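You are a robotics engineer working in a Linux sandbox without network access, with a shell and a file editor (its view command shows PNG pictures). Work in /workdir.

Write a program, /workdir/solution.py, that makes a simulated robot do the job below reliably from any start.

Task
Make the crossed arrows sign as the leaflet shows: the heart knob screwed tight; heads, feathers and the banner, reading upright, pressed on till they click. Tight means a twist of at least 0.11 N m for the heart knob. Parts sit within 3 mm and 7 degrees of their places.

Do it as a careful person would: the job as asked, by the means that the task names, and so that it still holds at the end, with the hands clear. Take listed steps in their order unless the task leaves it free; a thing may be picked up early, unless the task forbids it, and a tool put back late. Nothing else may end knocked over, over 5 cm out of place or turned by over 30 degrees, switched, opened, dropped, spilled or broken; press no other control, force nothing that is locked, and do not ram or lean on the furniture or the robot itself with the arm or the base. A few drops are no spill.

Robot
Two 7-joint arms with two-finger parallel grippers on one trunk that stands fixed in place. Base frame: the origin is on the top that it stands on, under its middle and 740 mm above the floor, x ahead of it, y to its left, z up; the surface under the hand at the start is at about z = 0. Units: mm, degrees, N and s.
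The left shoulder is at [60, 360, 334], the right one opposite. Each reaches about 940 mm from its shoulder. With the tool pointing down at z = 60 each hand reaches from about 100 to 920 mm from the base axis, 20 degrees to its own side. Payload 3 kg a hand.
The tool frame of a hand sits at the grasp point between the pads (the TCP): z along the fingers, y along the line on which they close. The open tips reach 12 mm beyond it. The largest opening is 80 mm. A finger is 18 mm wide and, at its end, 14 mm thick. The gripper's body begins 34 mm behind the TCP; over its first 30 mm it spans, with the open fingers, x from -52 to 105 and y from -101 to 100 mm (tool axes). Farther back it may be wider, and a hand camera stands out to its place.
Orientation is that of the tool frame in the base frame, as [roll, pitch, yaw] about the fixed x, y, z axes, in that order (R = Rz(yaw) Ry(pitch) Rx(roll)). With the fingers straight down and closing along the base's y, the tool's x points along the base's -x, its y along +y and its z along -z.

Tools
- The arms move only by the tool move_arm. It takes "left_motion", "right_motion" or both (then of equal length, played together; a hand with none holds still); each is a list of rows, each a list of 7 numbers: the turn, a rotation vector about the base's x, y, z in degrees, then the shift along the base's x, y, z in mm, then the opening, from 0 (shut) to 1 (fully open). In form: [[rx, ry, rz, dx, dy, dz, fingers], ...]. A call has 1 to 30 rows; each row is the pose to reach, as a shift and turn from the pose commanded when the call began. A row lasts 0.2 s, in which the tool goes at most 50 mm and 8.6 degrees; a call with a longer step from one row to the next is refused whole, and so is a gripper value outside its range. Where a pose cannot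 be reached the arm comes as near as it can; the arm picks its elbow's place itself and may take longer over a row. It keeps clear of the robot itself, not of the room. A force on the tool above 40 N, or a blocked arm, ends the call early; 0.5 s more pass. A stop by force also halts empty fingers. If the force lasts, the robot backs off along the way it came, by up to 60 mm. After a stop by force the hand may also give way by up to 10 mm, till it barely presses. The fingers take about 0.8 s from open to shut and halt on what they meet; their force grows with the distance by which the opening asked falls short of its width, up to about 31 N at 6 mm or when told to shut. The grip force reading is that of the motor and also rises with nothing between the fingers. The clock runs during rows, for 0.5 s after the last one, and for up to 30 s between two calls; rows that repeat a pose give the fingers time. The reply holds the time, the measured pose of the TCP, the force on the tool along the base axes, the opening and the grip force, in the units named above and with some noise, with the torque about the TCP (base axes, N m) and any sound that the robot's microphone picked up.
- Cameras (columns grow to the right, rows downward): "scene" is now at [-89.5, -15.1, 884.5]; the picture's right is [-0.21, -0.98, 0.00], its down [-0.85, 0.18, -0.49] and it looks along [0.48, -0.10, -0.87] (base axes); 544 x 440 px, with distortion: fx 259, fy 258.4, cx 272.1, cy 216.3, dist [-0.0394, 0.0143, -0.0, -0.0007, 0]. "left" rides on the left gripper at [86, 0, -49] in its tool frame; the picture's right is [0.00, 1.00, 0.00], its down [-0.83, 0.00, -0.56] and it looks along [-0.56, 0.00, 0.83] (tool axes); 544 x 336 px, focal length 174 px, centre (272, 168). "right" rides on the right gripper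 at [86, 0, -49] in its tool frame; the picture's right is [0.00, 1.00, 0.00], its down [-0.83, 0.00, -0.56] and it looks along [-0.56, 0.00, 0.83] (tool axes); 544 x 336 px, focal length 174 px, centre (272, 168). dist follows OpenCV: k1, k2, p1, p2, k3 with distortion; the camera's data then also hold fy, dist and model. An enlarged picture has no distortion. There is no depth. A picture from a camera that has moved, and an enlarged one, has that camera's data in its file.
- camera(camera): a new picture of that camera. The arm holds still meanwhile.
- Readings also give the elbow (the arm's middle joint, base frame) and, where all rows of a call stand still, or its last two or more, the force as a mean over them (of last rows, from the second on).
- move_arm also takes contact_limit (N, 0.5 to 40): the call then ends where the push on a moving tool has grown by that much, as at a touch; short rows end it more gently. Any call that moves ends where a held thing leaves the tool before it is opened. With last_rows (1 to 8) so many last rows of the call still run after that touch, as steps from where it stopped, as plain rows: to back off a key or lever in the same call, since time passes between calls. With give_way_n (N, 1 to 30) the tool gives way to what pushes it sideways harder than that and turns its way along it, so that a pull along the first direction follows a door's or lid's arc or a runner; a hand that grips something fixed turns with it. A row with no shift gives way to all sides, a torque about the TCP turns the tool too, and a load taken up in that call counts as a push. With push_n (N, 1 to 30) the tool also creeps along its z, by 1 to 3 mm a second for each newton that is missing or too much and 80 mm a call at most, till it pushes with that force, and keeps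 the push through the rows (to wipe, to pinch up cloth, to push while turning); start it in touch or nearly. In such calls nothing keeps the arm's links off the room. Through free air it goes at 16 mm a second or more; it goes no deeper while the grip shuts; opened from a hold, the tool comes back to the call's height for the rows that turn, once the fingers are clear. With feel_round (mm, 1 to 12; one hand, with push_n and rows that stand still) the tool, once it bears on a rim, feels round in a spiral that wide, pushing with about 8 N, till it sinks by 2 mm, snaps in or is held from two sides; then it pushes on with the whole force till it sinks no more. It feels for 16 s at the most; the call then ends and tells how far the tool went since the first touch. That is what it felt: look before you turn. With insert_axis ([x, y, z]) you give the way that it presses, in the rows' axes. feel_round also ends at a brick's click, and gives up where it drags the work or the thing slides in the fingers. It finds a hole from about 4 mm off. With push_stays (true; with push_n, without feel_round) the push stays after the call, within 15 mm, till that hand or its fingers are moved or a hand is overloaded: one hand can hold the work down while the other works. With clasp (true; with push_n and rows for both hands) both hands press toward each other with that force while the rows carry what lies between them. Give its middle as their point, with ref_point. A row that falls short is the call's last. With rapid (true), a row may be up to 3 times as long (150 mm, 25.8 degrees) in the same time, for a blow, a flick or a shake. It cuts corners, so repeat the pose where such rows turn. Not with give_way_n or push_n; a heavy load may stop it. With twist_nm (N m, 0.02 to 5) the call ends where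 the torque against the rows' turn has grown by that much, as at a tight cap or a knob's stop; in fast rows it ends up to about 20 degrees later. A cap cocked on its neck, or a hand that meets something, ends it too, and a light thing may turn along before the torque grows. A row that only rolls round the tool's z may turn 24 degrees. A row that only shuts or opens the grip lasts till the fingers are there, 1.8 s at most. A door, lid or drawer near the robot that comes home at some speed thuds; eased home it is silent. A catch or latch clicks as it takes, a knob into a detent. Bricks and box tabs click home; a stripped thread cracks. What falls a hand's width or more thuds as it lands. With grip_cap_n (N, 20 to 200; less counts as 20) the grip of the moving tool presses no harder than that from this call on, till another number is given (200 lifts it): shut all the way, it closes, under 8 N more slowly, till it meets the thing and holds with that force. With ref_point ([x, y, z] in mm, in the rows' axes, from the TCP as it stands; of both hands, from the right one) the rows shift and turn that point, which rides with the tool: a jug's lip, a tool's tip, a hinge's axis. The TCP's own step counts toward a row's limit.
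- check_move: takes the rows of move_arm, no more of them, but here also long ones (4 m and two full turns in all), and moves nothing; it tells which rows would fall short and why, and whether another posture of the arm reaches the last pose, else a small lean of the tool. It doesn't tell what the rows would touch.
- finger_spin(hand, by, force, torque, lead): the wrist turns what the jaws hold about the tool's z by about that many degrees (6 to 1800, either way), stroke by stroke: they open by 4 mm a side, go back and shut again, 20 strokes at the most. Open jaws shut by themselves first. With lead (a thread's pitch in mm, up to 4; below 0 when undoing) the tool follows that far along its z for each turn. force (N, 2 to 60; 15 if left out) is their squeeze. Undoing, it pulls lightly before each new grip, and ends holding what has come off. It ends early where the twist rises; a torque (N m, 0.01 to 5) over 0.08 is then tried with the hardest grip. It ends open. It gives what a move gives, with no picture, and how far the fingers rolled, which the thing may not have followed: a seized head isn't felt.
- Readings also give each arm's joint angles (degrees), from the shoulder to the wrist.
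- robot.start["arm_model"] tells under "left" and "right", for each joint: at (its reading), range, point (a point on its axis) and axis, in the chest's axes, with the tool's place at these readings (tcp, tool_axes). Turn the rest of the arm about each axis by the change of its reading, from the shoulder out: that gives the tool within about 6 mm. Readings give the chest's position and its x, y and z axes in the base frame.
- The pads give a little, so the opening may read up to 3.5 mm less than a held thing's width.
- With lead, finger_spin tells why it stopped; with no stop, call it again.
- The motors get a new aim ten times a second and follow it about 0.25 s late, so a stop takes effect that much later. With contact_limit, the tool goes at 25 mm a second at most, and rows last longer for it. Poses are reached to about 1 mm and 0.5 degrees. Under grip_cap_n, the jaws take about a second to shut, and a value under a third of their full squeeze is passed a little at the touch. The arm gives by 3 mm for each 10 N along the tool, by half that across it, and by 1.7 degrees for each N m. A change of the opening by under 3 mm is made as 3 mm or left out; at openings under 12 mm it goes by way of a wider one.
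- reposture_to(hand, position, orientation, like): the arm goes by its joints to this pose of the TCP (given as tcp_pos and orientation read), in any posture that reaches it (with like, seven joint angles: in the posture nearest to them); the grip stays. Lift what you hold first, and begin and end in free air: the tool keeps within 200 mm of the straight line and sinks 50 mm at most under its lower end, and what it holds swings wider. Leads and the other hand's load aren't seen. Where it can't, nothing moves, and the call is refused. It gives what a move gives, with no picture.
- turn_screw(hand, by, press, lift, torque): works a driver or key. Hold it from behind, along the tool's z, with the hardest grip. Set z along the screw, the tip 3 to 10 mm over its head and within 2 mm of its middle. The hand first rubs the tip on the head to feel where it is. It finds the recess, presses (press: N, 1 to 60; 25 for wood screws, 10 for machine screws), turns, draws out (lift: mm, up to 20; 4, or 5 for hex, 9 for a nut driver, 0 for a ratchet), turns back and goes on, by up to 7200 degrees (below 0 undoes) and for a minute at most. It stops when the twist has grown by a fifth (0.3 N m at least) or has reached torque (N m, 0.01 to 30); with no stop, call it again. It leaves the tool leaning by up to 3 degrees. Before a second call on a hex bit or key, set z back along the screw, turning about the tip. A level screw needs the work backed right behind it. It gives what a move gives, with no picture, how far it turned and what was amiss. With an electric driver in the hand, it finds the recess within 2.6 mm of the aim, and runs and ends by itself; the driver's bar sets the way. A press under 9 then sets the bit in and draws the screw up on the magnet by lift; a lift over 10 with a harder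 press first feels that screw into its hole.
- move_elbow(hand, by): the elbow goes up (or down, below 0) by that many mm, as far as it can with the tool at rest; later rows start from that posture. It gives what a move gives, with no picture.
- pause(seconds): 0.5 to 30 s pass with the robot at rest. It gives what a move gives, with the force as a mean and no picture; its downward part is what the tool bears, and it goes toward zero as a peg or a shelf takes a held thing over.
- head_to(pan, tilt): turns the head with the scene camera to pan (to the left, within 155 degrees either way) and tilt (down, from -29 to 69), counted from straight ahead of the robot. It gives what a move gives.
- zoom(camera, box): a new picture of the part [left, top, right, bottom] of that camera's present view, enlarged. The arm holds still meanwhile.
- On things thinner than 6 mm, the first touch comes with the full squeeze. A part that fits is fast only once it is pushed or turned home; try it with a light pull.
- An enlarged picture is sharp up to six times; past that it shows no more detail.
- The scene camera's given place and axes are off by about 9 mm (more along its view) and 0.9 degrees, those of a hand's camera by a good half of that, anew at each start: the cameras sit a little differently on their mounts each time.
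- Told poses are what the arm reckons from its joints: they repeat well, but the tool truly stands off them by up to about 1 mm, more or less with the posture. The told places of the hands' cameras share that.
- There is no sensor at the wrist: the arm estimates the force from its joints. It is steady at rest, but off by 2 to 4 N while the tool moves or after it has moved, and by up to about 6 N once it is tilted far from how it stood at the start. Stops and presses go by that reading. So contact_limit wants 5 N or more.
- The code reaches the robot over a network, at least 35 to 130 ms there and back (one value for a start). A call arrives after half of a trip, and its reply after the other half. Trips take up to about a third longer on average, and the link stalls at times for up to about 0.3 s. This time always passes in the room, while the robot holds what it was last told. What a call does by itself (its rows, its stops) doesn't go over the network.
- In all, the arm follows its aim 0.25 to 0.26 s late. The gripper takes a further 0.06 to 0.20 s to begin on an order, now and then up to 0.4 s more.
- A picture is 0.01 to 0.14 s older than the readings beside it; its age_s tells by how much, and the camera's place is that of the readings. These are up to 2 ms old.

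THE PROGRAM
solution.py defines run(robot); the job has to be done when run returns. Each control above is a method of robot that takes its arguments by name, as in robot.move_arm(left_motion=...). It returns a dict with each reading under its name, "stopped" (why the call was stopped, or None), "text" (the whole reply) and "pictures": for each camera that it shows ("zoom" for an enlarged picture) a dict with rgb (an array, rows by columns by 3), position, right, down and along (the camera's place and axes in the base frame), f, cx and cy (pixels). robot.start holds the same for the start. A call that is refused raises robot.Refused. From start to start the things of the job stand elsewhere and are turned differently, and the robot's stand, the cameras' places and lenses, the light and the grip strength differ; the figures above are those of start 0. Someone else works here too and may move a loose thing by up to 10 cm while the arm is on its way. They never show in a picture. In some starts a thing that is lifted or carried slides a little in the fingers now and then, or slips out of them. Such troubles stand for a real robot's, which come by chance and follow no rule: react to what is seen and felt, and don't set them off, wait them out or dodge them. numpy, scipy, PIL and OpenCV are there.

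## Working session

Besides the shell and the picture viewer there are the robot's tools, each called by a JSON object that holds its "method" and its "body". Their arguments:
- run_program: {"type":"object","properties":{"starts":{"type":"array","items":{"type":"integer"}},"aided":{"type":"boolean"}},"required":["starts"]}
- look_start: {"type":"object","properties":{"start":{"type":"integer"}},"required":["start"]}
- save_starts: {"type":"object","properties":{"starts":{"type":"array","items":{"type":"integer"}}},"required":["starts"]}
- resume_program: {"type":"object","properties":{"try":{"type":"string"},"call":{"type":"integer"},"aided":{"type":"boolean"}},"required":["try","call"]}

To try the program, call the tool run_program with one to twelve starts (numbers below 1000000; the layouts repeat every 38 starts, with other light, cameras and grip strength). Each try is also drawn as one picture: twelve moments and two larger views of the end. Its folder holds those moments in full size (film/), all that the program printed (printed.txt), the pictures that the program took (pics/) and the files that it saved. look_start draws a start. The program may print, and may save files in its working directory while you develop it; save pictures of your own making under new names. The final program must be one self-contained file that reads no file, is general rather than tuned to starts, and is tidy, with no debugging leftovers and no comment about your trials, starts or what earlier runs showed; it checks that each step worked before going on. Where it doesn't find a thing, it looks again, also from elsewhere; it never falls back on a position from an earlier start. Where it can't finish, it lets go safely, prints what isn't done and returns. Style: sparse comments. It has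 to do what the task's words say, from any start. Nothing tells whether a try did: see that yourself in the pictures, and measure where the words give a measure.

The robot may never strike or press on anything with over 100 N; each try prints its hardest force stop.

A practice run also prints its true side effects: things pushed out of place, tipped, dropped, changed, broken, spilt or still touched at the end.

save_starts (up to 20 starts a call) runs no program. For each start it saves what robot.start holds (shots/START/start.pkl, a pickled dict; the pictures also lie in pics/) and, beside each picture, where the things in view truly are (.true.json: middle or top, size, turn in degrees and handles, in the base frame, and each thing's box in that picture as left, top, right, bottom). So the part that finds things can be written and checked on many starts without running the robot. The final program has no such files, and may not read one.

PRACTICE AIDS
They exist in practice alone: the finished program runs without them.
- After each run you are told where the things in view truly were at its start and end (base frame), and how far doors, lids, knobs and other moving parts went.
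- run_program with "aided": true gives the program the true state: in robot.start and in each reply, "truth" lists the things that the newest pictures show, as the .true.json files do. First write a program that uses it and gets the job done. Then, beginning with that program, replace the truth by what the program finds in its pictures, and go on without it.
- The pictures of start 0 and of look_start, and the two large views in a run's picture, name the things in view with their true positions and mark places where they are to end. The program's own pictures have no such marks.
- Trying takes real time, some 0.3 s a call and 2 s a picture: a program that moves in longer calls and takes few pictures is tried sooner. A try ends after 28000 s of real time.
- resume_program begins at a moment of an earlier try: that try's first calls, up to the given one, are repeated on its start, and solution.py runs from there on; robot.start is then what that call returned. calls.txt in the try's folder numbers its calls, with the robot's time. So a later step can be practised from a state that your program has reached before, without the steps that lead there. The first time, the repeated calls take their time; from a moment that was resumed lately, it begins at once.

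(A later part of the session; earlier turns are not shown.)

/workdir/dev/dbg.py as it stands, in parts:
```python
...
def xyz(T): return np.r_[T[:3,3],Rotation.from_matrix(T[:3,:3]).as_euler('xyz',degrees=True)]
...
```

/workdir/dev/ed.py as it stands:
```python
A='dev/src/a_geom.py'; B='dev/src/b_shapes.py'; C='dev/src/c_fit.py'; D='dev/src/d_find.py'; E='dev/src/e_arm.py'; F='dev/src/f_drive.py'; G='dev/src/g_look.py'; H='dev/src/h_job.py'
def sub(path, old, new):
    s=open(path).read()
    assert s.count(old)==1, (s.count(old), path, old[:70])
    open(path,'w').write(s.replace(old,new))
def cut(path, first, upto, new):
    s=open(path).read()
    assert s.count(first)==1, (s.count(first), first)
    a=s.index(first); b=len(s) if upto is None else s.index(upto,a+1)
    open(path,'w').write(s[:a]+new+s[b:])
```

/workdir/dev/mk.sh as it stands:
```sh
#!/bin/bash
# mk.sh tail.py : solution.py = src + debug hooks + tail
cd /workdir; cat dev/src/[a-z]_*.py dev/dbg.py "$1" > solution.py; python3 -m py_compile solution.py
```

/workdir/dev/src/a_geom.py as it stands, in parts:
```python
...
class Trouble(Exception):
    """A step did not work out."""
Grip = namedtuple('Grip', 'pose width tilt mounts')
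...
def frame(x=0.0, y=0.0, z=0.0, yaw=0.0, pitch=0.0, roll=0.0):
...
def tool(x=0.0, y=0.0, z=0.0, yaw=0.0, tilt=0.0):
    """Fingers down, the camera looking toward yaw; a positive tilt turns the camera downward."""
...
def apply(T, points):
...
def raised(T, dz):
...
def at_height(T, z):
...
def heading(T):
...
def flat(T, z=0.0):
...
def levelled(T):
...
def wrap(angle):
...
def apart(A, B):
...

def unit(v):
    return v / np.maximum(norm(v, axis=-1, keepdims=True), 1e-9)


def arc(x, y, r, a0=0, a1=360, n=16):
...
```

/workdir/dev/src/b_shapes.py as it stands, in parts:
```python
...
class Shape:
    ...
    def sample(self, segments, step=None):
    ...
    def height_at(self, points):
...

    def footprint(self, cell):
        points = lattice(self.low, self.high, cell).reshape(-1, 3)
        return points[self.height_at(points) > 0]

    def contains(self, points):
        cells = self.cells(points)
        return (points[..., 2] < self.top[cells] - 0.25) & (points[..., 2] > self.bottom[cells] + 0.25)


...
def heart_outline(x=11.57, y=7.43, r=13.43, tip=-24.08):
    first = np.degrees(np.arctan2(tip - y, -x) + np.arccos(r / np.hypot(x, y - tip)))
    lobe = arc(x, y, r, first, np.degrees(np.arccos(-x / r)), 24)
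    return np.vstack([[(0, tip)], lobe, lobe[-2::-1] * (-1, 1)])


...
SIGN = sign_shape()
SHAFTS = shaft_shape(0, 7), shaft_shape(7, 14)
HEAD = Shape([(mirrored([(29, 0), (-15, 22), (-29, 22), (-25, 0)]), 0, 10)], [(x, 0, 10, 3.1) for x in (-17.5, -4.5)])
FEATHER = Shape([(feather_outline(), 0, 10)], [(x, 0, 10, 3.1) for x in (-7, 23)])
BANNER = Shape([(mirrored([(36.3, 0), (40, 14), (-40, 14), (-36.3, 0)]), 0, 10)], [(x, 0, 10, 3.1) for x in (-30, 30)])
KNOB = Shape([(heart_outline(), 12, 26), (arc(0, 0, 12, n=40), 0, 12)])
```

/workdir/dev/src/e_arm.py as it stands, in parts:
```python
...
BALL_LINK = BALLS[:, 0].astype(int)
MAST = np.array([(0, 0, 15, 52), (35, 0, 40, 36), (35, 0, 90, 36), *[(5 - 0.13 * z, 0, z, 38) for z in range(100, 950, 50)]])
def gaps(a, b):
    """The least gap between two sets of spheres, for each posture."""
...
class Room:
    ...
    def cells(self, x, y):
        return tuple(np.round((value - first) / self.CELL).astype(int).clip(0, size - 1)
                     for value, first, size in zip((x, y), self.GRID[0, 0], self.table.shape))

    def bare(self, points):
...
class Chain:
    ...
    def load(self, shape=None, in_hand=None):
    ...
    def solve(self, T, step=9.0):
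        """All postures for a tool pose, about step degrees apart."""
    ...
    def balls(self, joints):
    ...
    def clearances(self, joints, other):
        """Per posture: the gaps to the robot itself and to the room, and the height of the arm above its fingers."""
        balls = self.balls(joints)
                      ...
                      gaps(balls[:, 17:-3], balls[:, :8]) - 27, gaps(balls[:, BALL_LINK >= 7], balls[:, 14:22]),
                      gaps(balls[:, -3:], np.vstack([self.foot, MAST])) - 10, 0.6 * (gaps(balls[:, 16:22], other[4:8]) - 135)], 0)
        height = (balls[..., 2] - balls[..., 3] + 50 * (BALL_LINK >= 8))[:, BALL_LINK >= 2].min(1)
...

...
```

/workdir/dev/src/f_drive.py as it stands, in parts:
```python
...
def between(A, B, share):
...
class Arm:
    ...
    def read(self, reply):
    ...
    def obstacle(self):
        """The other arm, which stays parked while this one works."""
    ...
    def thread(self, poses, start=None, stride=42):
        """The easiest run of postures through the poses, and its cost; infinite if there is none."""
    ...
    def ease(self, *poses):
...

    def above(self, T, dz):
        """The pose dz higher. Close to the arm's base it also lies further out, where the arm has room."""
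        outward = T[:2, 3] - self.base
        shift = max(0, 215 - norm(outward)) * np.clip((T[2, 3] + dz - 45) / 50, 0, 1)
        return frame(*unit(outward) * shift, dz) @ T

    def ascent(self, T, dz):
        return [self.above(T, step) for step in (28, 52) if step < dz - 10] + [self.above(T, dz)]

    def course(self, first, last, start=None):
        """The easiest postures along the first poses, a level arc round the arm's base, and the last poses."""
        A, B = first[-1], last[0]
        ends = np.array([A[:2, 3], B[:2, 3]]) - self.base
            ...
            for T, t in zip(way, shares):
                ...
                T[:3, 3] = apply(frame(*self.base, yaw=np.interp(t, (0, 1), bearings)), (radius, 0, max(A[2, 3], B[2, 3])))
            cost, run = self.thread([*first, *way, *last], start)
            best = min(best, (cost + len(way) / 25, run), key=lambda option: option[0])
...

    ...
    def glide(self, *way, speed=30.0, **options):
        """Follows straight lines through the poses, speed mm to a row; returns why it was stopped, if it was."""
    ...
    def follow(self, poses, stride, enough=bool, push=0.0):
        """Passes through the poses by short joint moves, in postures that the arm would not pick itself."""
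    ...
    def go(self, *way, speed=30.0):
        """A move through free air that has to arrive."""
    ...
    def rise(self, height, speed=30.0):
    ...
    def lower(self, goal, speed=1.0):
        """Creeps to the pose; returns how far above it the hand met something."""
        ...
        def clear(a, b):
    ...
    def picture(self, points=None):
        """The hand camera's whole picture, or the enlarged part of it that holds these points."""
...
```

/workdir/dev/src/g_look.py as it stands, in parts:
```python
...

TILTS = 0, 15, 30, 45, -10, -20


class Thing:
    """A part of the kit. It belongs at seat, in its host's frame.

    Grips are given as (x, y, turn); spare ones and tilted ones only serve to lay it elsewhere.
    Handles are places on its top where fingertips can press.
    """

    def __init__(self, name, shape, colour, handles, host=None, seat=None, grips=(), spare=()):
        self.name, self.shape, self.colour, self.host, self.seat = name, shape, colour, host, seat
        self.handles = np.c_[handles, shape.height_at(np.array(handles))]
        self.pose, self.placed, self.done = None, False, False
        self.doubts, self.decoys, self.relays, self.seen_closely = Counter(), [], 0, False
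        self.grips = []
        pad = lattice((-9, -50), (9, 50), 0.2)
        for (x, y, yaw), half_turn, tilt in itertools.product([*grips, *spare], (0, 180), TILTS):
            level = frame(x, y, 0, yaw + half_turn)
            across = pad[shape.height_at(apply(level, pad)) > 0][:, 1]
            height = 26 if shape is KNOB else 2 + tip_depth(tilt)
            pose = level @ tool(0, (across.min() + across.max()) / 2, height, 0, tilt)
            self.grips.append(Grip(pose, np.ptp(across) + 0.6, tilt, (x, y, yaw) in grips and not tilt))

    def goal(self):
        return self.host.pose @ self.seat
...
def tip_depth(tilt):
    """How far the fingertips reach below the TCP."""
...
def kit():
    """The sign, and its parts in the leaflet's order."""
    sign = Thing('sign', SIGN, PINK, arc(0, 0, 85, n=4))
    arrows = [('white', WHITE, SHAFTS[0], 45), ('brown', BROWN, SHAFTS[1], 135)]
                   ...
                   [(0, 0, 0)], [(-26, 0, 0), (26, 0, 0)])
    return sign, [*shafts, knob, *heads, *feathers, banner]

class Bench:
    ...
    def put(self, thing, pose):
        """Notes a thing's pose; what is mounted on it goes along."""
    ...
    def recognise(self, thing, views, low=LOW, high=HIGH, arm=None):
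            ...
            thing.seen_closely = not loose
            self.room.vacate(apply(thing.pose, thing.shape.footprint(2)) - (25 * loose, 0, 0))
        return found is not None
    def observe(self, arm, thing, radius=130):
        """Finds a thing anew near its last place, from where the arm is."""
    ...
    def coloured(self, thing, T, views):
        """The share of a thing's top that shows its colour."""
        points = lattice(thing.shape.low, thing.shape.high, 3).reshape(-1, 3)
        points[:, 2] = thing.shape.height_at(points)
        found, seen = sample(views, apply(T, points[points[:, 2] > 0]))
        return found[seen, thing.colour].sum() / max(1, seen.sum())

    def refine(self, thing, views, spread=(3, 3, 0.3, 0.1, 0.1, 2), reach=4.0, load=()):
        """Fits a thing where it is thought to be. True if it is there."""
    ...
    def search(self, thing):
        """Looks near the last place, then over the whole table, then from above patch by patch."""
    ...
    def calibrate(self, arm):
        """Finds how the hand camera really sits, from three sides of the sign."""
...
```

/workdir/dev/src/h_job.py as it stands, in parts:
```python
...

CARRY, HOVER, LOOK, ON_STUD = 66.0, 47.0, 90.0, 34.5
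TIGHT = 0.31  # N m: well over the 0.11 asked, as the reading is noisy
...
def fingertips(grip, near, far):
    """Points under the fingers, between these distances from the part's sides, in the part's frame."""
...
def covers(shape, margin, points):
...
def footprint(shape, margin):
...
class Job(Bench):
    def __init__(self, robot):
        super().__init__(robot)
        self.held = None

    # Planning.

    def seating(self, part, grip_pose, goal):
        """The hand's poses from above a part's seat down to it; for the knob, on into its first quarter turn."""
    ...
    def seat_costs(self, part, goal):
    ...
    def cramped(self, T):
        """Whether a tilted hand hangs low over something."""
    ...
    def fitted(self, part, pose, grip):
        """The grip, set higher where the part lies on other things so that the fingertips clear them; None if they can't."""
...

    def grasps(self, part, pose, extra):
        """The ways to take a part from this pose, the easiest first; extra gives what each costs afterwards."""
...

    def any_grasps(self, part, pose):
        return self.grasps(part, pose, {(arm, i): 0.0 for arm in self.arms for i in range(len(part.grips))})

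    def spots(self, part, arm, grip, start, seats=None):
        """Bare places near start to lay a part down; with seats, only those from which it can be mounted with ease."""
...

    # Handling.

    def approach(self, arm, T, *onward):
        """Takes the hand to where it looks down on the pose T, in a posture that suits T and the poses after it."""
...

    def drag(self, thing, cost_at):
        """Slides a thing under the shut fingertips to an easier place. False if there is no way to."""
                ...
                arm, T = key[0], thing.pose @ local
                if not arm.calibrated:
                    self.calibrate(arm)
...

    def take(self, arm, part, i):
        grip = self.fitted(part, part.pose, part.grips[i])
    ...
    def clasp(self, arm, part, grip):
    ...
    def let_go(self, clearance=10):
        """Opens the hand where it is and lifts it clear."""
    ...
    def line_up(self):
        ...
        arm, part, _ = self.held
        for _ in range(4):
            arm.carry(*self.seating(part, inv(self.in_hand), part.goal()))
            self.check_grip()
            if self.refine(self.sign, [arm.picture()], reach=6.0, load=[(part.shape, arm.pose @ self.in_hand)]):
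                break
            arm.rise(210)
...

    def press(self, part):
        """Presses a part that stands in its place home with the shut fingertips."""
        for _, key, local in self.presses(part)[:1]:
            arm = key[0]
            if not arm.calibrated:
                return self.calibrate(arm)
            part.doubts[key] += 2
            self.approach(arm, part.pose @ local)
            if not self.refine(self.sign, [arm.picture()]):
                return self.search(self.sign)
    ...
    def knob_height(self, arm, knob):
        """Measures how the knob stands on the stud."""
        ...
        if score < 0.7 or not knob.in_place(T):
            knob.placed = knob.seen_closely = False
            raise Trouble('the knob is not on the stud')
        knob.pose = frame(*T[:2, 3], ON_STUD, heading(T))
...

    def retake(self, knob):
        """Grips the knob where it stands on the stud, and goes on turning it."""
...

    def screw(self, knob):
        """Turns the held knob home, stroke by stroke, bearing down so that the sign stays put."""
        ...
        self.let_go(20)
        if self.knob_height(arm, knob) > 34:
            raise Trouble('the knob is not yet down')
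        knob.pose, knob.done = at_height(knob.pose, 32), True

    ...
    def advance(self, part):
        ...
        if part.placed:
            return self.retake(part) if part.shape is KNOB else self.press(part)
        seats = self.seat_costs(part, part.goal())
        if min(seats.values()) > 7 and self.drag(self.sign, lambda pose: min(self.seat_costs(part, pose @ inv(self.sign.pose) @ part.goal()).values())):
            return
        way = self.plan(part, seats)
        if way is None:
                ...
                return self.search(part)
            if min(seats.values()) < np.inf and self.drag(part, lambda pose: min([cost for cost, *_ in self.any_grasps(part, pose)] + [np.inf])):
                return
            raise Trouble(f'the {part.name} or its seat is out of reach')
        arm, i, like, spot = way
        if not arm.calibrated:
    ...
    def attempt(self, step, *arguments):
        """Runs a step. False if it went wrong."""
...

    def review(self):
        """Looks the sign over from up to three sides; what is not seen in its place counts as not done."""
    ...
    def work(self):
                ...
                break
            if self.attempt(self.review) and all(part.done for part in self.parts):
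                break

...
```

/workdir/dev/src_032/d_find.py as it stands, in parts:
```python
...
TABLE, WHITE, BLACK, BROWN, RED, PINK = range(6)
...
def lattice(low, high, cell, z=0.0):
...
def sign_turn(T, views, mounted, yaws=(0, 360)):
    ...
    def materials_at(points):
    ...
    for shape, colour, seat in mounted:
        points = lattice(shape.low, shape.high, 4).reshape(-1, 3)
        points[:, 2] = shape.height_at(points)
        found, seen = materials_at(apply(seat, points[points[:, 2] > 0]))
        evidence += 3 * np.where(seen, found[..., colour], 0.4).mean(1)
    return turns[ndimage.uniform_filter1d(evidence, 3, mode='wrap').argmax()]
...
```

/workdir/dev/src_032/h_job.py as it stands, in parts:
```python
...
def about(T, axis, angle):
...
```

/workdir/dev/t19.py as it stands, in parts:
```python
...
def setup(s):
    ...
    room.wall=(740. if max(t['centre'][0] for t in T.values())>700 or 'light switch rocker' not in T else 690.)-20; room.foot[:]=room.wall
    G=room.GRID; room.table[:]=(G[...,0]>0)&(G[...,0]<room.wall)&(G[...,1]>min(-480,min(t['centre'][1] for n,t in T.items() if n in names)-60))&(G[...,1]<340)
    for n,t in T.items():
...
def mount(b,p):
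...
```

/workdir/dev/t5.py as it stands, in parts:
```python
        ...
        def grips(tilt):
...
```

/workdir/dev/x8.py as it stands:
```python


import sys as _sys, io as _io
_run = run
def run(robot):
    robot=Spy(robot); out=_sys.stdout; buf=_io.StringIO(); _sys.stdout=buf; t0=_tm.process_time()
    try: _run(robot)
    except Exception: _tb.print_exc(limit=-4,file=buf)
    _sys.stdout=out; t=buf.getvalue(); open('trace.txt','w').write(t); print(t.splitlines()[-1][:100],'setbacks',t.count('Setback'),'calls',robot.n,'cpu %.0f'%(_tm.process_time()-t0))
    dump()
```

```bash
cd /workdir; cat > /tmp/e3.py <<'E'
exec(open('dev/ed.py').read())
cut(G,"class Thing:","    def goal(self)",'''class Thing:
    """A part of the kit. It belongs at seat, in its host's frame.

    Grips are given as (x, y, turn, height of what the fingertips stay above). Spare ones and tilted ones
    only serve to lay it elsewhere. At spot, fingertips can press it home.
    """

    def __init__(self, name, shape, colour, host=None, seat=None, spot=0, grips=(), spare=()):
        self.name, self.shape, self.colour, self.host, self.seat, self.spot = name, shape, colour, host, seat, spot
        self.pose, self.placed, self.done = None, False, False
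        self.doubts, self.decoys, self.relays, self.seen_closely = Counter(), [], 0, False
        self.grips = []
        pad = lattice((-9, -50), (9, 50), 0.2)
        for (x, y, yaw, floor), half_turn, tilt in itertools.product([*grips, *spare], (0, 180), TILTS):
            level = frame(x, y, 0, yaw + half_turn)
            across = pad[shape.height_at(apply(level, pad)) > floor + 1][:, 1]
            height = floor + 2 + tip_depth(0 if shape is KNOB else tilt)
            pose = level @ tool(0, (across.min() + across.max()) / 2, height, 0, tilt)
            self.grips.append(Grip(pose, np.ptp(across) + 0.6, tilt, (x, y, yaw, floor) in grips and not tilt))

''')
cut(G,"    sign = Thing('sign'","    return sign, [",'''    sign = Thing('sign', SIGN, PINK)
    arrows = [('white', WHITE, SHAFTS[0], 45), ('brown', BROWN, SHAFTS[1], 135)]
    shafts = [Thing(f'{name} shaft', shape, colour, sign, frame(z=18, yaw=yaw), -25, [(x, 0, 0, 0) for x in (-20, 20, -55, 55)],
                    [(-77, 0, 0, 0), (85, 0, 0, 0), (-77, 0, 90, 13.5), (84.5, 0, 90, 13.5)])
              for name, colour, shape, yaw in arrows]
    knob = Thing('heart knob', KNOB, RED, sign, frame(z=38, yaw=29), 0, [(0, 0, 45, 12), (0, 0, 135, 12)],
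                 [(0, 0, 0, 12), (0, 0, 90, 12)])
    heads = [Thing(f'{name} head', HEAD, colour, shaft, frame(95.5, 0, 14), -11, [(-20, 0, 0, 0)],
                   [(0, 0, 90, 0), (-19, 0, 27, 0), (-19, 0, -27, 0), (0, 0, 80, 0), (0, 0, 100, 0), (-25, 0, 0, 0)])
             for (name, colour, _, _), shaft in zip(arrows, shafts)]
    feathers = [Thing(f'{name} feather', FEATHER, colour, shaft, frame(-85, 0, 14), 8, [(8, 0, 0, 0)],
                      [(0, 0, 90, 0), (-10, 0, 0, 0), (-26, 0, 0, 0), (22, 0, 0, 0)])
                for (name, colour, _, _), shaft in zip(arrows, shafts)]
    banner = Thing('banner', BANNER, BLACK, sign, frame(0, -92, 18), 0, [(0, 0, 0, 0)], [(-26, 0, 0, 0), (26, 0, 0, 0)])
''')
cut(G,"        points = lattice(thing.shape.low, thing.shape.high, 3)","        return found[seen, thing.colour]",'''        found, seen = sample(views, apply(T, thing.shape.surface(3)))
''')
sub(G,"thing.shape.footprint(2)","thing.shape.surface(2)")
cut(B,"    def footprint(self, cell):","    def contains(",'''    def surface(self, cell):
        points = lattice(self.low, self.high, cell).reshape(-1, 3)
        points[:, 2] = self.height_at(points)
        return points[points[:, 2] > 0]

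''')
sub(D,'''        points = lattice(shape.low, shape.high, 4).reshape(-1, 3)
        points[:, 2] = shape.height_at(points)
        found, seen = materials_at(apply(seat, points[points[:, 2] > 0]))
''','''        found, seen = materials_at(apply(seat, shape.surface(4)))
''')

sub(H,"        self.held = None\n\n    # Planning","        self.knob = next(part for part in self.parts if part.shape is KNOB)\n        self.held, self.turned = None, 0.0\n\n    # Planning")
cut(H,"    def spots(self","    # Handling.",'''    def haul(self, part, pose, arm, i, spot=None):
        """The posture from which to take a part, and whether it can then be kept level as far as the spot or its seat."""
        grip = self.fitted(part, pose, part.grips[i])
        T = levelled(pose) @ grip.pose
        first = [T, *arm.ascent(T, CARRY - pose[2, 3])]
        last = self.seating(part, grip.pose, part.goal()) if spot is None else [raised(spot @ grip.pose, CARRY), spot @ grip.pose]
        arm.chain.load(part.shape, inv(grip.pose))
        level = arm.course(first, last)[1]
        run = level or arm.thread(first)[1]
        arm.chain.load()
        return run[len(first) - 1] if run else None, bool(level)

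    def spots(self, part, arm, grip, start, seats=None):
        """Bare places near start to lay a part down; with seats, only those from which it can be mounted with ease."""
        points, misses = np.vstack([footprint(part.shape, 22), fingertips(grip, 15, 27)]), 0
        places = lattice((120, -760), (480, 340), 40).reshape(-1, 3)
        poses = [(norm(place[:2] - start[:2, 3]) + abs(turn), frame(*place, heading(start) + turn))
                 for place in places if self.room.bare(place) for turn in (0, 45, -45, 90, -90)]
        for _, pose in sorted(poses, key=lambda option: option[0]):
            T = pose @ grip.pose
            if not self.room.bare(apply(pose, points)).all() or self.cramped(T) or arm.ease(raised(T, CARRY), T) > 4:
                continue
            onward = [way for cost, *way in self.grasps(part, pose, seats) if cost < min(seats.values()) + 4.5] if seats else []
            if not seats or onward and (misses > 25 or any(self.haul(part, pose, *way)[1] for way in onward[:2])):
                yield pose
            else:
                misses += 1 if onward else 0

    def plan(self, part, seats):
        """Which arm and grip take the part, in which posture, and where it is laid down first if it can't go straight on."""
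        ways = [(np.inf, None)]

        def consider(cost, arm, i, spot):
            like, level = self.haul(part, part.pose, arm, i, spot)
            if like is not None:
                ways.append((cost + 12 * (not level), (arm, i, like, spot)))
                ways.sort(key=lambda way: way[0])

        for cost, arm, i in [] if part.pose[2, 3] else self.grasps(part, part.pose, seats)[:6]:
            if cost < ways[0][0]:
                consider(cost, arm, i, None)
        detour = min(seats.values()) + 6 + 4 * part.relays
        for cost, arm, i in self.any_grasps(part, part.pose)[:4] if detour < ways[0][0] else []:
            if cost + detour < ways[0][0]:
                for spot in itertools.islice(self.spots(part, arm, part.grips[i], part.pose, seats), 5):
                    consider(cost + detour, arm, i, spot)
                    if ways[0][0] <= cost + detour:
                        break
        return ways[0][1]

    def easing(self, part):
        """By how much to turn the sign so that a part's seat is easy to reach; mostly not at all."""
        waiting = [other for other in self.parts if not other.placed and other is not part]

        def cost(other, angle):
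            return min(self.seat_costs(other, about(other.goal(), self.sign.pose[:2, 3], angle)).values())

        def total(angle):
            bother = (0.7 + abs(angle) / 300 + self.sign.doubts[part]) * bool(angle)
            return cost(part, angle) + bother + 0.25 * sum(min(cost(other, angle), 2) for other in waiting)

        return 0 if cost(part, 0) < 1.4 else min(range(-180, 181, 30), key=lambda angle: (total(angle), abs(angle)))

    def nudges(self, part):
        """Short pushes with the shut fingertips that bring a part to where it can be gripped, the best first."""
        tips = np.array(list(itertools.product((-9, 9), (-14, 0, 14), (12, 6, 0, -6))))
        options = []
        for length, bearing in itertools.product((30, 60, 100), range(0, 360, 30)):
            along = frame(*part.pose[:2, 3], 0, bearing)
            shifts = [along @ frame(length * share) @ inv(along) for share in (0.33, 0.67, 1)]
            swept = np.vstack([apply(shift @ part.pose, footprint(part.shape, 6)) for shift in shifts])
            if self.crowded(part, swept).mean() > 0.02:
                continue
            body, ways = apply(inv(along) @ part.pose, part.shape.surface(2)), []
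            for arm, yaw, tilt in itertools.product(self.arms, range(0, 360, 45), (0, -20, 20, 45)):
                hand = tool(0, 0, 2.5 + tip_depth(tilt), yaw, tilt)
                low = apply(hand, tips)
                low = low[low[:, 2] < part.shape.height + 3]
                start = along @ frame(body[np.abs(body[:, 1]) < np.abs(low[:, 1]).max() + 3, 0].min() - low[:, 0].max() - 4)
                way = [start @ hand, *[shift @ start @ hand for shift in shifts]]
                if not self.crowded(part, apply(start, low)).any() and not any(map(self.cramped, way)):
                    cost = arm.ease(*arm.ascent(way[0], LOOK)[::-1], *way) + arm.handicap + abs(tilt) / 15
                    ways.append((cost + part.doubts[arm, bearing] + length / 30, arm, bearing, way))
            cost, *way = min(ways, key=lambda way: way[0], default=(np.inf,))
            if cost < min([option[0] for option in options], default=np.inf):
                options += [(cost + after, *way) for after, _, _ in self.any_grasps(part, shifts[-1] @ part.pose)[:1]]
        return sorted(options, key=lambda option: option[0])

    def crowded(self, part, points):
        """Which of the points have something other than this part on them."""
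        return ~self.room.bare(points) & ~covers(part.shape, 12, apply(inv(part.pose), points))

''')
cut(H,"    def drag(self","    def take(self",'''    def nudge(self, part):
        """Pushes a part over the table to where the hand can take it."""
        for _, arm, bearing, way in self.nudges(part)[:1]:
            if not arm.calibrated:
                return self.calibrate(arm)
            part.doubts[arm, bearing] += 3
            before = part.pose
            self.approach(arm, *way)
            if not self.observe(arm, part):
                return self.search(part)
            if max(apart(before, part.pose)) > 3:
                return None
            arm.grip(0)
            arm.go(*arm.ascent(way[0], LOOK)[1::-1])
            if arm.lower(way[0], 1.5) < 2:
                part.seen_closely = False
                arm.glide(*way[1:], speed=4, contact_limit=8)
                part.pose = frame(*(arm.pose - way[0])[:2, 3]) @ part.pose
                print('   slid', part.name, xyz(part.pose), arm.force)  # DEBUG
                arm.go(between(arm.aim, way[0], 4 / max(4, apart(arm.aim, way[0])[0])), speed=4)
            arm.rise(LOOK + 14)
            return self.observe(arm, part)
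        raise Trouble(f'the {part.name} is out of reach')

''')
cut(H,"    def press(self, part):","            if not arm.calibrated:",'''    def press(self, part):
        """Presses a part that stands in its place home with the shut fingertips."""
        hands = {(arm, yaw): tool(part.spot, 0, part.shape.slabs[0][2] + 12, yaw) for arm in self.arms for yaw in range(0, 360, 30)}
        costs = {key: key[0].ease(part.pose @ T, *key[0].ascent(part.pose @ T, LOOK)) + key[0].handicap + part.doubts[key]
                 for key, T in hands.items()}
        key = min(costs, key=costs.get)
        if costs[key] < np.inf:
            arm, local = key[0], hands[key]
''')
cut(H,"    def retake(self, knob):","    def screw(self",'''    def seize(self, knob, angle):
        """Grips the knob on its stud, ready to turn it by this angle. False if something else had to be done first."""
        def way(grip):
            turns = np.linspace(0, angle, int(abs(angle) / 31) + 2)
            return [about(knob.pose @ grip.pose, knob.pose[:2, 3], turn) for turn in turns]

        costs = {(arm, i): arm.thread([raised(way(grip)[0], 25), *way(grip)], None, 14)[0] + arm.handicap + knob.doubts[arm, i]
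                 for arm in self.arms for i, grip in enumerate(knob.grips) if grip.mounts}
        arm, i = min(costs, key=costs.get)
        if costs[arm, i] == np.inf:
            raise Trouble('the knob is out of reach')
        if not arm.calibrated:
            return self.calibrate(arm)
        knob.doubts[arm, i] += 2.5
        grip, before = knob.grips[i], knob.pose
        self.approach(arm, *way(grip))
        if not self.refine(self.sign, [arm.picture()]):
            return self.search(self.sign)
        self.knob_height(arm, knob)
        if apart(before, knob.pose)[1] > 20:
            return False
        arm.grip(70)
        arm.go(raised(knob.pose @ grip.pose, 30))
        if arm.lower(knob.pose @ grip.pose, 1.5) > 2:
            raise Trouble('something is in the way beside the knob')
        self.clasp(arm, knob, grip)
        knob.doubts.clear()
        return True

    def turn_sign(self, angle):
        """Turns the whole sign on the table by its tight knob."""
        sign, knob = self.sign, self.knob
        if not self.seize(knob, angle):
            return
        arm, start, twist = self.held[0], heading(sign.pose), heading(inv(sign.pose) @ knob.pose)
        first, sign.seen_closely = arm.pose, False
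        try:
            arm.follow([about(arm.aim, knob.pose[:2, 3], turn) for turn in np.linspace(0, angle, int(abs(angle) / 31) + 2)[1:]], 8)
        finally:
            self.put(sign, flat(arm.pose @ inv(first) @ sign.pose))
            self.turned = wrap(self.turned + heading(sign.pose) - start)
        self.let_go(20)
        sign.seen_closely = self.refine(sign, [arm.picture()], (3, 3, 0.3, 0.1, 0.1, 5), 6.0)
        self.knob_height(arm, knob)
        print('   turned', angle, round(self.turned), sign.seen_closely, 'knob %.1f -> %.1f' % (twist, heading(inv(sign.pose) @ knob.pose)))  # DEBUG
        knob.done = not sign.seen_closely or wrap(heading(inv(sign.pose) @ knob.pose) - twist) < 4

''')
sub(H,'''            return self.retake(part) if part.shape is KNOB else self.press(part)
        seats = self.seat_costs(part, part.goal())
        if min(seats.values()) > 7 and self.drag(self.sign, lambda pose: min(self.seat_costs(part, pose @ inv(self.sign.pose) @ part.goal()).values())):
            return
''','''            return self.seize(part, -90) and self.screw(part) if part is self.knob else self.press(part)
        angle = self.knob.done and not part.pose[2, 3] and self.easing(part)
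        if angle:
            self.sign.doubts[part] += 0.5
            return self.turn_sign(angle)
        seats = self.seat_costs(part, part.goal())
''')
sub(H,'''            if min(seats.values()) < np.inf and self.drag(part, lambda pose: min([cost for cost, *_ in self.any_grasps(part, pose)] + [np.inf])):
                return
            raise Trouble(f'the {part.name} or its seat is out of reach')
''','''            if min(seats.values()) == np.inf:
                raise Trouble(f'the seat of the {part.name} is out of reach')
            return self.nudge(part)
''')
sub(H,'''            if self.attempt(self.review) and all(part.done for part in self.parts):
''','''            for _ in range(4):
                if abs(self.turned) > 10 and not self.attempt(self.turn_back):
                    self.attempt(self.recover)
            if self.attempt(self.review) and all(part.done for part in self.parts):
''')
sub(H,'''    def review(self):''','''    def turn_back(self):
        if not self.sign.seen_closely:
            self.search(self.sign)
        self.turn_sign(-self.turned)

    def review(self):''')
E
python3 /tmp/e3.py; grep -n "knob.pose = frame(\*T\[:2, 3\], ON_STUD" dev/src/h_job.py; cd dev; (python3 t19.py $(seq 0 18) > /tmp/a.txt 2>&1 &  python3 t19.py $(seq 19 37) > /tmp/b.txt 2>&1; wait); cat /tmp/a.txt /tmp/b.txt | sed 's/  */ /g'
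```

```text
408:        knob.pose = frame(*T[:2, 3], ON_STUD, heading(T))
0 sign [332 -38 -87] r l rrelay0 lrelay45 r l r l 8s
1 sign [364 -92 -90] r l l rrelay-10 r r l r 8s
2 sign [ 342 -309 -91] l r r r l l rrelay0 SHIFT 15s
3 sign [ 381 -510 -85] r r r rrelay45 lrelay-20 r r r 12s
4 sign [325 -47 -88] r l DRAG(185,-368) r r r r r 5s
5 sign [368 0 3] r l lrelay45 l r r l r 6s
6 sign [374 -13 -84] r l r l r r l r 5s
7 sign [ 325 -470 -89] r r r r r r r r 7s
8 sign [ 366 -307 -169] l r r r r l r r 6s
9 sign [254 21 -91] r l r l r r l r 5s
10 sign [363 -62 -94] r l lrelay45 r r rrelay0 l r 10s
11 sign [ 339 -441 -87] lrelay0 r ? r r lrelay0 r rrelay0!4 43s
12 sign [314 -1 -92] r l r lrelay-20 r r l r 10s
13 sign [360 11 3] r l l r DRAG(179,286) r l r 6s
14 sign [391 -8 -92] r l lrelay-20 r r r l lrelay-10 12s
15 sign [ 356 -336 -88] l r r ? l l r rrelay0!13 46s
16 sign [ 349 -422 10] r r r r r r r r 6s
17 sign [351 -36 -88] r l l rrelay0 lrelay0 l lrelay-10 r 16s
18 sign [263 -32 78] lrelay0 l r lrelay30 l r lrelay-10 l 19s
19 sign [ 344 -394 -104] l r r rrelay0 r l r SHIFT 7s
20 sign [ 374 -434 -87] rrelay-10 r r r lrelay-20 r r rrelay0 14s
21 sign [366 -37 0] r r lrelay-20 l r l l l 10s
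22 sign [385 15 89] r l lrelay-20 l r r l SHIFT 9s
23 sign [ 390 -304 -86] DRAG(167,12) r r r r l r ? 42s
24 sign [ 365 -462 -89] r r r r r r r rrelay0 19s
25 sign [373 9 -96] r l l l r r lrelay15 r 10s
26 sign [240 -80 -4] l l ? r l l l l 4s
27 sign [ 361 -124 -96] r l rrelay0 r lrelay0 l r r 12s
28 sign [ 330 -417 -8] r r ? r r r r r 6s
29 sign [340 -8 173] r lrelay-10 rrelay0 r r r r l 15s
30 sign [ 317 -328 18] l r ? r r!4 r r r 6s
31 sign [322 -35 -87] r l l lrelay-20 r r l r 8s
32 sign [ 203 -113 170] r l r rrelay0 l r r l 17s
33 sign [ 338 -236 -88] l r ? r l lrelay0 ? r 9s
34 sign [ 295 -353 139] l rrelay0 rrelay0 SHIFT rrelay0 l ? rrelay0 40s
35 sign [ 320 -247 -88] l r r rrelay45 l lrelay-10 rrelay0 ? 17s
36 sign [ 202 88 -167] r rrelay0 l l r r lrelay0 r 23s
37 sign [333 9 -8] rrelay-10 l r lrelay-10 r l rrelay0 l 12s
```

```bash
cd /workdir; cat > /tmp/e4.py <<'E'
exec(open('dev/ed.py').read())
sub(H,"knob.pose = frame(*T[:2, 3], ON_STUD, heading(T))\n        return T[2, 3]","knob.pose = flat(T, HOME if knob.done else ON_STUD)\n        return T[2, 3]")
sub(H,"CARRY, HOVER, LOOK, ON_STUD = 66.0, 47.0, 90.0, 34.5","CARRY, HOVER, LOOK, ON_STUD, HOME = 66.0, 47.0, 90.0, 34.5, 32.0")
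sub(H,"at_height(knob.pose, 32), True","at_height(knob.pose, HOME), True")
sub(H,"if self.knob_height(arm, knob) > 34:","if self.knob_height(arm, knob) > HOME + 1.5:")
sub(H,"            knob.placed = knob.seen_closely = False\n","            knob.placed = knob.seen_closely = knob.done\n")
E
python3 /tmp/e4.py; cd dev; cat > t54.py <<'E'
from t19 import *
for s,k in [tuple(map(int,a.split(','))) for a in sys.argv[1:]]:
    b,T=setup(s)
    for p in b.parts[:k]: mount(b,p)
    p=b.parts[k]; t=time.time(); print(s,p.name,xyz(p.pose)[[0,1,5]])
    seats=b.seat_costs(p,p.goal())
    print(' direct',[(round(c,1),a.side[0],i) for c,a,i in b.grasps(p,p.pose,seats)[:5]])
    A=b.any_grasps(p,p.pose); print(' any',[(round(c,1),a.side[0],i,p.grips[i].tilt) for c,a,i in A[:5]],'%.0fs'%(time.time()-t))
    for c,a,i in A[:2]:
        print('  haul',b.haul(p,p.pose,a,i,frame(300,-300)),[xyz(x)[[0,1,5]] for x in itertools.islice(b.spots(p,a,p.grips[i],p.pose,seats),2)])
    t=time.time(); print(' nudges',[(round(c,1),a.side[0],be,xyz(w[0]).round(),round(apart(w[0],w[-1])[0])) for c,a,be,w in b.nudges(p)[:3]],'%.0fs'%(time.time()-t))
E
(python3 t54.py 4,2 23,0 > /tmp/a.txt 2>&1 & python3 t54.py 13,4 3,3 > /tmp/b.txt 2>&1; wait); cat /tmp/a.txt /tmp/b.txt | sed 's/  */ /g; s/np.float64//g; s/array//g'
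```

```text
4 heart knob [ 185. -368. -63.]
 direct []
 any [] 1s
 nudges [] 15s
23 white shaft [167. 12. -13.]
 direct [((1.7), 'l', 18), ((1.8), 'l', 12), ((2.1), 'l', 6), ((2.3), 'r', 18), ((2.4), 'r', 12)]
 any [((1.6), 'r', 18, 0), ((1.6), 'r', 6, 0), ((1.6), 'r', 12, 0), ((1.7), 'l', 18, 0), ((1.8), 'l', 12, 0)] 7s
 haul (None, False) [([160., 80., -13.]), ([200., 80., -13.])]
 haul (None, False) [([160., 80., -13.]), ([200., 80., -13.])]
 nudges [((1.5), 'l', 120, ([190., -27., 14., 180., 0., -15.]), 30), ((1.5), 'r', 270, ([167., 43., 14., 180., 0., 45.]), 30), ((1.5), 'r', 300, ([148., 44., 14., 180., 0., 30.]), 30)] 146s
13 brown head [179. 286. -70.]
 direct []
 any [] 1s
 nudges [] 11s
3 white head [ 142. -459. 42.]
 direct []
 any [((9.3), 'r', 69, 45)] 1s
 haul (([ 46.93, 42.27, -76.77, 159.68, 37.79, 70.96, -39.36]), True) [([ 120., -600., 42.]), ([ 160., -640., 42.])]
 nudges [((15.6), 'r', 210, ([ 178., -438., 17., 180., -45., 165.]), 30)] 15s
```

```bash
cd /workdir; python3 - <<'E'
exec(open('dev/ed.py').read())
sub(E,"gaps(balls[:, -3:], np.vstack([self.foot, MAST])) - 10,","gaps(balls[:, -3:], np.vstack([self.foot, MAST])) + 4,")
E
cd dev; cat > t55.py <<'E'
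from t19 import *
def parts(a,q):
    c=a.chain; balls=c.balls(q); other=a.obstacle(); body=balls[:,(BALL_LINK>=2)&(BALL_LINK<9)]
    return np.array([gaps(body,c.foot)-27,gaps(body,other)-27,gaps(body,MAST)+10,gaps(balls[:,17:-3],balls[:,:8])-27,gaps(balls[:,BALL_LINK>=7],balls[:,14:22]),0.6*(gaps(balls[:,16:22],other[4:8])-135)]).T
for s,k in [tuple(map(int,a.split(','))) for a in sys.argv[1:]]:
    b,T=setup(s)
    for p in b.parts[:k]: mount(b,p)
    p=b.parts[k]; print(s,p.name,xyz(p.pose)[[0,1,5]])
    for a in b.arms:
      for tilt in (-30,-20,0,30,45):
        best=[]
        for yaw in range(0,360,10):
            P=frame(*p.pose[:2,3])@tool(0,0,(26 if k==2 else 2+tip_depth(tilt)),yaw,tilt); q=a.chain.solve(P)
            if len(q):
                g=parts(a,q); j=g.min(1).argmax(); best.append((round(g[j].min()),yaw,g[j].round().astype(int),int(b.cramped(P)),round(a.ease(P),1),round(a.ease(P,*a.ascent(P,LOOK)),1),q[j].round().astype(int)))
        best.sort(key=lambda x:-x[0])
        if best and best[0][0]>-25: print(' ',a.side[0],tilt,*best[0],'ok yaws',sorted(x[1] for x in best if x[5]<99))
E
python3 t55.py 4,2 13,4 3,3 | sed 's/  */ /g; s/\[ /[/g'
```

```text
4 heart knob [185. -368. -63.]
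 r -30 5 150 [5 563 324 38 56 375] 1 7.3 inf [-58 44 48 155 135 -32 65] ok yaws []
 r -20 -4 140 [-4 527 331 27 34 329] 0 inf inf [109 -43 -116 169 106 -29 108] ok yaws []
 r 0 -20 140 [-20 534 314 -5 59 357] 0 inf inf [-39 13 14 173 -152 7 -14] ok yaws []
 r 30 -21 300 [-21 546 308 2 45 387] 0 inf inf [97 -50 -121 161 123 -30 -87] ok yaws []
 r 45 -6 40 [-6 253 76 8 44 172] 0 inf inf [98 34 -54 172 38 44 -43] ok yaws []
 l -30 4 170 [159 4 162 276 37 4] 0 5.5 inf [47 86 61 50 -37 77 -106] ok yaws []
 l -20 -7 170 [135 -7 199 283 40 -7] 0 inf inf [41 95 81 58 -69 80 -94] ok yaws []
 l 30 -23 40 [222 -23 -19 228 42 -21] 0 inf inf [97 59 -27 82 73 49 71] ok yaws []
 l 45 -6 40 [227 -6 51 226 40 -3] 0 inf inf [76 56 -2 84 72 44 59] ok yaws []
13 brown head [179. 286. -70.]
 r -30 23 130 [151 23 137 196 56 73] 0 1.3 0.5 [13 87 66 104 -83 37 -20] ok yaws [100, 110, 120, 130, 140, 150, 160, 170, 180, 190]
 r -20 13 110 [132 13 129 195 66 60] 0 1.0 1.1 [12 94 74 104 -102 56 10] ok yaws [100, 110, 120, 130, 140, 150, 160, 170, 180]
 r 0 -4 110 [178 -4 168 212 67 12] 0 inf inf [-152 -76 -116 94 -77 64 6] ok yaws []
 r 30 -7 10 [200 -7 221 241 54 -2] 0 inf inf [-142 -66 -134 86 -19 57 70] ok yaws []
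 r 45 10 10 [185 10 226 255 60 14] 1 2.8 2.0 [37 73 47 76 -9 69 62] ok yaws [0, 10, 20, 270, 280, 290, 300, 310, 320, 330, 340, 350]
 l -30 23 130 [23 433 177 42 42 252] 0 4.1 inf [122 -42 -116 171 -77 59 -141] ok yaws []
 l -20 13 110 [13 276 63 32 34 150] 0 2.5 inf [-84 -44 120 166 -107 -28 -108] ok yaws []
 l 0 -10 180 [-10 446 202 4 64 241] 0 inf inf [162 -18 -158 172 -142 11 -34] ok yaws []
 l 30 -7 10 [-7 463 228 8 41 316] 0 inf inf [-90 54 58 173 -80 55 69] ok yaws []
 l 45 10 10 [10 468 235 24 43 317] 1 4.2 2.5 [-64 37 51 168 -39 44 44] ok yaws [0, 10, 20, 270, 280, 290, 300, 310, 320, 330, 340, 350]
3 white head [142. -459. 42.]
 r -30 14 120 [14 597 403 43 40 439] 0 5.3 inf [-27 41 -35 153 -137 -32 -46] ok yaws []
 r -20 5 100 [5 634 407 34 34 416] 0 5.2 inf [67 -45 -119 168 103 -31 106] ok yaws []
 r 0 -12 90 [-12 522 330 -3 39 354] 0 inf inf [-10 17 -17 172 150 10 94] ok yaws []
 r 30 -15 260 [-15 622 384 7 45 425] 0 inf inf [-69 35 -15 156 -137 -26 -208] ok yaws []
 r 45 0 270 [0 406 276 16 46 345] 0 11.2 4.4 [-144 -77 116 164 84 106 -38] ok yaws [270, 280, 330, 340, 350]
```

```bash
cd /workdir; cat > /tmp/e5.py <<'E'
exec(open('dev/ed.py').read())
sub(G,"TILTS = 0, 15, 30, 45, -10, -20","TILTS = 0, 15, 30, 45, -10, -20, -27")
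sub(G,"[(0, 0, 0, 12), (0, 0, 90, 12)])","[(0, 0, 0, 12), (0, 3, 90, 12), (0, 13, 90, 12), (-6, -6, 45, 12), (6, -6, 135, 12), (3, 3, 45, 12), (-3, 3, 135, 12)])")
sub(G,"[(0, 0, 90, 0), (-19, 0, 27, 0), (-19, 0, -27, 0), (0, 0, 80, 0), (0, 0, 100, 0), (-25, 0, 0, 0)])",
 "[(0, y, 90, 0) for y in (0, -6, 6)] + [(x, 0, yaw, 0) for x in (-13, -22) for yaw in (27, -27)] + [(-30, 0, 0, 0), (-12, 0, 0, 0)])")
cut(F,"    def above(self, T, dz):","    def ascent(",'''    def above(self, T, dz):
        """The pose dz higher. Close to either arm's base it also lies further out, where the hand has room."""
        outward = min(T[:2, 3] - self.base, T[:2, 3] - self.other.base, key=norm)
        shift = max(0, 215 - norm(outward)) * np.clip((T[2, 3] + dz - 40) / 55, 0, 1)
        return frame(*unit(outward) * shift, dz) @ T

''')
cut(H,"    def grasps(self, part, pose, extra):","    def any_grasps(",'''    def grasps(self, part, pose, extra, count=6):
        """The few easiest ways to take a part from this pose; extra gives what each costs afterwards."""
        candidates, options = [], []
        for (arm, i), cost in extra.items():
            grip = self.fitted(part, pose, part.grips[i])
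            if grip is None or cost == np.inf or self.cramped(T := levelled(pose) @ grip.pose):
                continue
            if pose is part.pose:
                cost += part.doubts[arm, i] + min(1.0, max(apart(arm.pose, arm.above(T, LOOK))) / 100)
                cost += 0 if pose[2, 3] else 6 * (1 - self.room.bare(apply(pose, fingertips(grip, 8, 20))).mean())
            candidates.append((cost + arm.handicap + abs(grip.tilt) / 15 + norm(grip.pose[:2, 3]) / 40 + 0.5 * (not grip.mounts), arm, i, T))
        for cost, arm, i, T in sorted(candidates, key=first):
            if len(options) == count and cost > options[-1][0]:
                break
            cost += arm.ease(T, *arm.ascent(T, LOOK))
            options = sorted(options + [(cost, arm, i)] * bool(cost < np.inf), key=first)[:count]
        return options

''')
sub(H,'''    def any_grasps(self, part, pose):
        return self.grasps(part, pose, {(arm, i): 0.0 for arm in self.arms for i in range(len(part.grips))})
''','''    def any_grasps(self, part, pose, count):
        return self.grasps(part, pose, {(arm, i): 0.0 for arm in self.arms for i in range(len(part.grips))}, count)
''')
sub(H,"self.any_grasps(part, part.pose)[:4]","self.any_grasps(part, part.pose, 4)")
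sub(H,"self.grasps(part, part.pose, seats)[:6]","self.grasps(part, part.pose, seats)")
sub(H,"self.any_grasps(part, shifts[-1] @ part.pose)[:1]","self.any_grasps(part, shifts[-1] @ part.pose, 1)")
sub(H,"        first = [T, *arm.ascent(T, CARRY - pose[2, 3])]","        lift = [T, *arm.ascent(T, CARRY - pose[2, 3])]")
sub(H,"level = arm.course(first, last)[1]\n        run = level or arm.thread(first)[1]","level = arm.course(lift, last)[1]\n        run = level or arm.thread(lift)[1]")
sub(H,"run[len(first) - 1] if run","run[len(lift) - 1] if run")
sub(H,"first, sign.seen_closely = arm.pose, False","before, sign.seen_closely = arm.pose, False")
sub(H,"arm.pose @ inv(first) @ sign.pose","arm.pose @ inv(before) @ sign.pose")
sub(A,"def unit(v):","def first(option):\n    return option[0]\n\n\ndef unit(v):")
for p in (G,H):
    s=open(p).read().replace("key=lambda option: option[0]","key=first").replace("key=lambda way: way[0]","key=first"); open(p,'w').write(s)
sub(F,"def course(self, first, last, start=None):","def course(self, lift, last, start=None):")
sub(F,"along the first poses, a level arc round the arm's base, and the last poses","through the poses of lift, a level arc round the arm's base, and the last poses")
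sub(F,"A, B = first[-1], last[0]","A, B = lift[-1], last[0]")
sub(F,"[*first, *way, *last]","[*lift, *way, *last]")
sub(F,"key=lambda option: option[0])","key=first)")
sub(E,"""((value - first) / self.CELL).astype(int).clip(0, size - 1)
                     for value, first, size""","""((value - origin) / self.CELL).astype(int).clip(0, size - 1)
                     for value, origin, size""")
sub(B,"    first = np.degrees(","    start = np.degrees(")
sub(B,"arc(x, y, r, first,","arc(x, y, r, start,")
E
python3 /tmp/e5.py; grep -n "first" dev/src/*.py | grep -v "key=first" | cut -c1-150; cd dev; sed -i 's/A=b.any_grasps(p,p.pose)/A=b.any_grasps(p,p.pose,5)/' t54.py; sed -i 's/(G\[...,1\]<340)/(G[...,1]<330)/' t19.py
(python3 t54.py 4,2 23,0 > /tmp/a.txt 2>&1 & python3 t54.py 13,4 3,3 > /tmp/b.txt 2>&1; wait); cat /tmp/a.txt /tmp/b.txt | sed 's/  */ /g; s/np.float64//g; s/array//g'
```

```text
dev/src/a_geom.py:85:def first(option):
dev/src/c_fit.py:112:    """Moves the shape onto the pictures' edges. spread: the doubt per axis of the first guess (0 fixes it).
dev/src/f_drive.py:262:        """Takes the load to the first of these poses, in a posture that suits the others; low and level if it can."""
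dev/src/g_look.py:201:        """Poses from which a hand camera sees this point well, the easiest first."""
dev/src/h_job.py:35:        """The hand's poses from above a part's seat down to it; for the knob, on into its first quarter turn."""
dev/src/h_job.py:115:        """Which arm and grip take the part, in which posture, and where it is laid down first if it can't go straight on."""
dev/src/h_job.py:150:        """Short pushes with the shut fingertips that bring a part to where it can be gripped, the best first."""
dev/src/h_job.py:268:        """Lays the held part on the first of these spots that it can get to and that is still bare."""
dev/src/h_job.py:416:        """Grips the knob on its stud, ready to turn it by this angle. False if something else had to be done first."""
4 heart knob [ 185. -368. -63.]
 direct []
 any [((4.4), 'l', 69, -27), ((5.5), 'l', 68, -20), ((5.5), 'l', 55, -27), ((6.6), 'l', 59, 45), ((7.6), 'r', 59, 45)] 2s
 haul (([ 37.09, 65.8 , 46.94, 74.7 , -19.11, 51.29, -79.49]), True) [([ 280., -280., -63.]), ([ 320., -320., -63.])]
 haul (([ 30.47, 77.67, 65.6 , 71.9 , -50.78, 61.54, -64.27]), True) [([ 280., -280., -63.]), ([ 320., -320., -63.])]
 nudges [] 21s
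23 white shaft [167. 12. -13.]
 direct [((1.7), 'l', 21), ((1.8), 'l', 14), ((2.1), 'l', 7), ((2.3), 'r', 21), ((2.4), 'r', 14)]
 any [((1.6), 'r', 21, 0), ((1.6), 'r', 7, 0), ((1.6), 'r', 14, 0), ((1.7), 'l', 21, 0), ((1.8), 'l', 14, 0)] 1s
 haul (([ 95.32, 29.43, -31.38, 125.69, -151.08, -31.91, 55.21]), True) [([160., -40., -13.]), ([160., 80., -13.])]
 haul (([ 102.4 , 29.46, -32.84, 126.32, -149.74, -31.93, 59.72]), True) [([160., -40., -13.]), ([160., 80., -13.])]
 nudges [((1.5), 'l', 120, ([190., -27., 14., 180., 0., -15.]), 30), ((1.5), 'r', 270, ([167., 43., 14., 180., 0., 45.]), 30), ((1.5), 'r', 300, ([148., 44., 14., 180., 0., 30.]), 30)] 98s
13 brown head [179. 286. -70.]
 direct []
 any [((5.3), 'r', 138, -20), ((5.7), 'r', 139, -27), ((5.7), 'r', 69, -27), ((6.9), 'r', 68, -20), ((8.3), 'r', 97, -27)] 2s
 haul (([ 44.01, 39.07, 28.56, 115.53, -13.62, 14.89, -32.59]), True) [([200., 200., -70.]), ([240., 240., -25.])]
 haul (([ 41.73, 39.81, 31.21, 118.73, -0.91, 6.51, -45.76]), True) [([200., 200., -70.]), ([240., 240., -25.])]
 nudges [((9.7), 'r', 210, ([215., 306., 17., 180., 20., -60.]), 30)] 14s
3 white head [ 142. -459. 42.]
 direct []
 any [((7.2), 'r', 38, 45)] 1s
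 haul (([-56.58, 4.33, 7.08, 161.29, -1.69, 59.41, 0.16]), True) [([ 120., -600., 42.]), ([ 160., -640., 42.])]
 nudges [((14.1), 'r', 210, ([ 178., -438., 17., 180., -45., 165.]), 30)] 16s
```

```bash
cd /workdir; python3 - <<'E'
exec(open('dev/ed.py').read())
sub(H,'''        for length, bearing in itertools.product((30, 60, 100), range(0, 360, 30)):
''','''        for length, bearing in itertools.product((30, 60, 100), range(0, 360, 30)):
            if options and not bearing:
                break
''')
E
dev/mk.sh dev/x8.py; python3 -m pyflakes solution.py 2>&1 | head
```

```text
python3.13: No module named pyflakes
```

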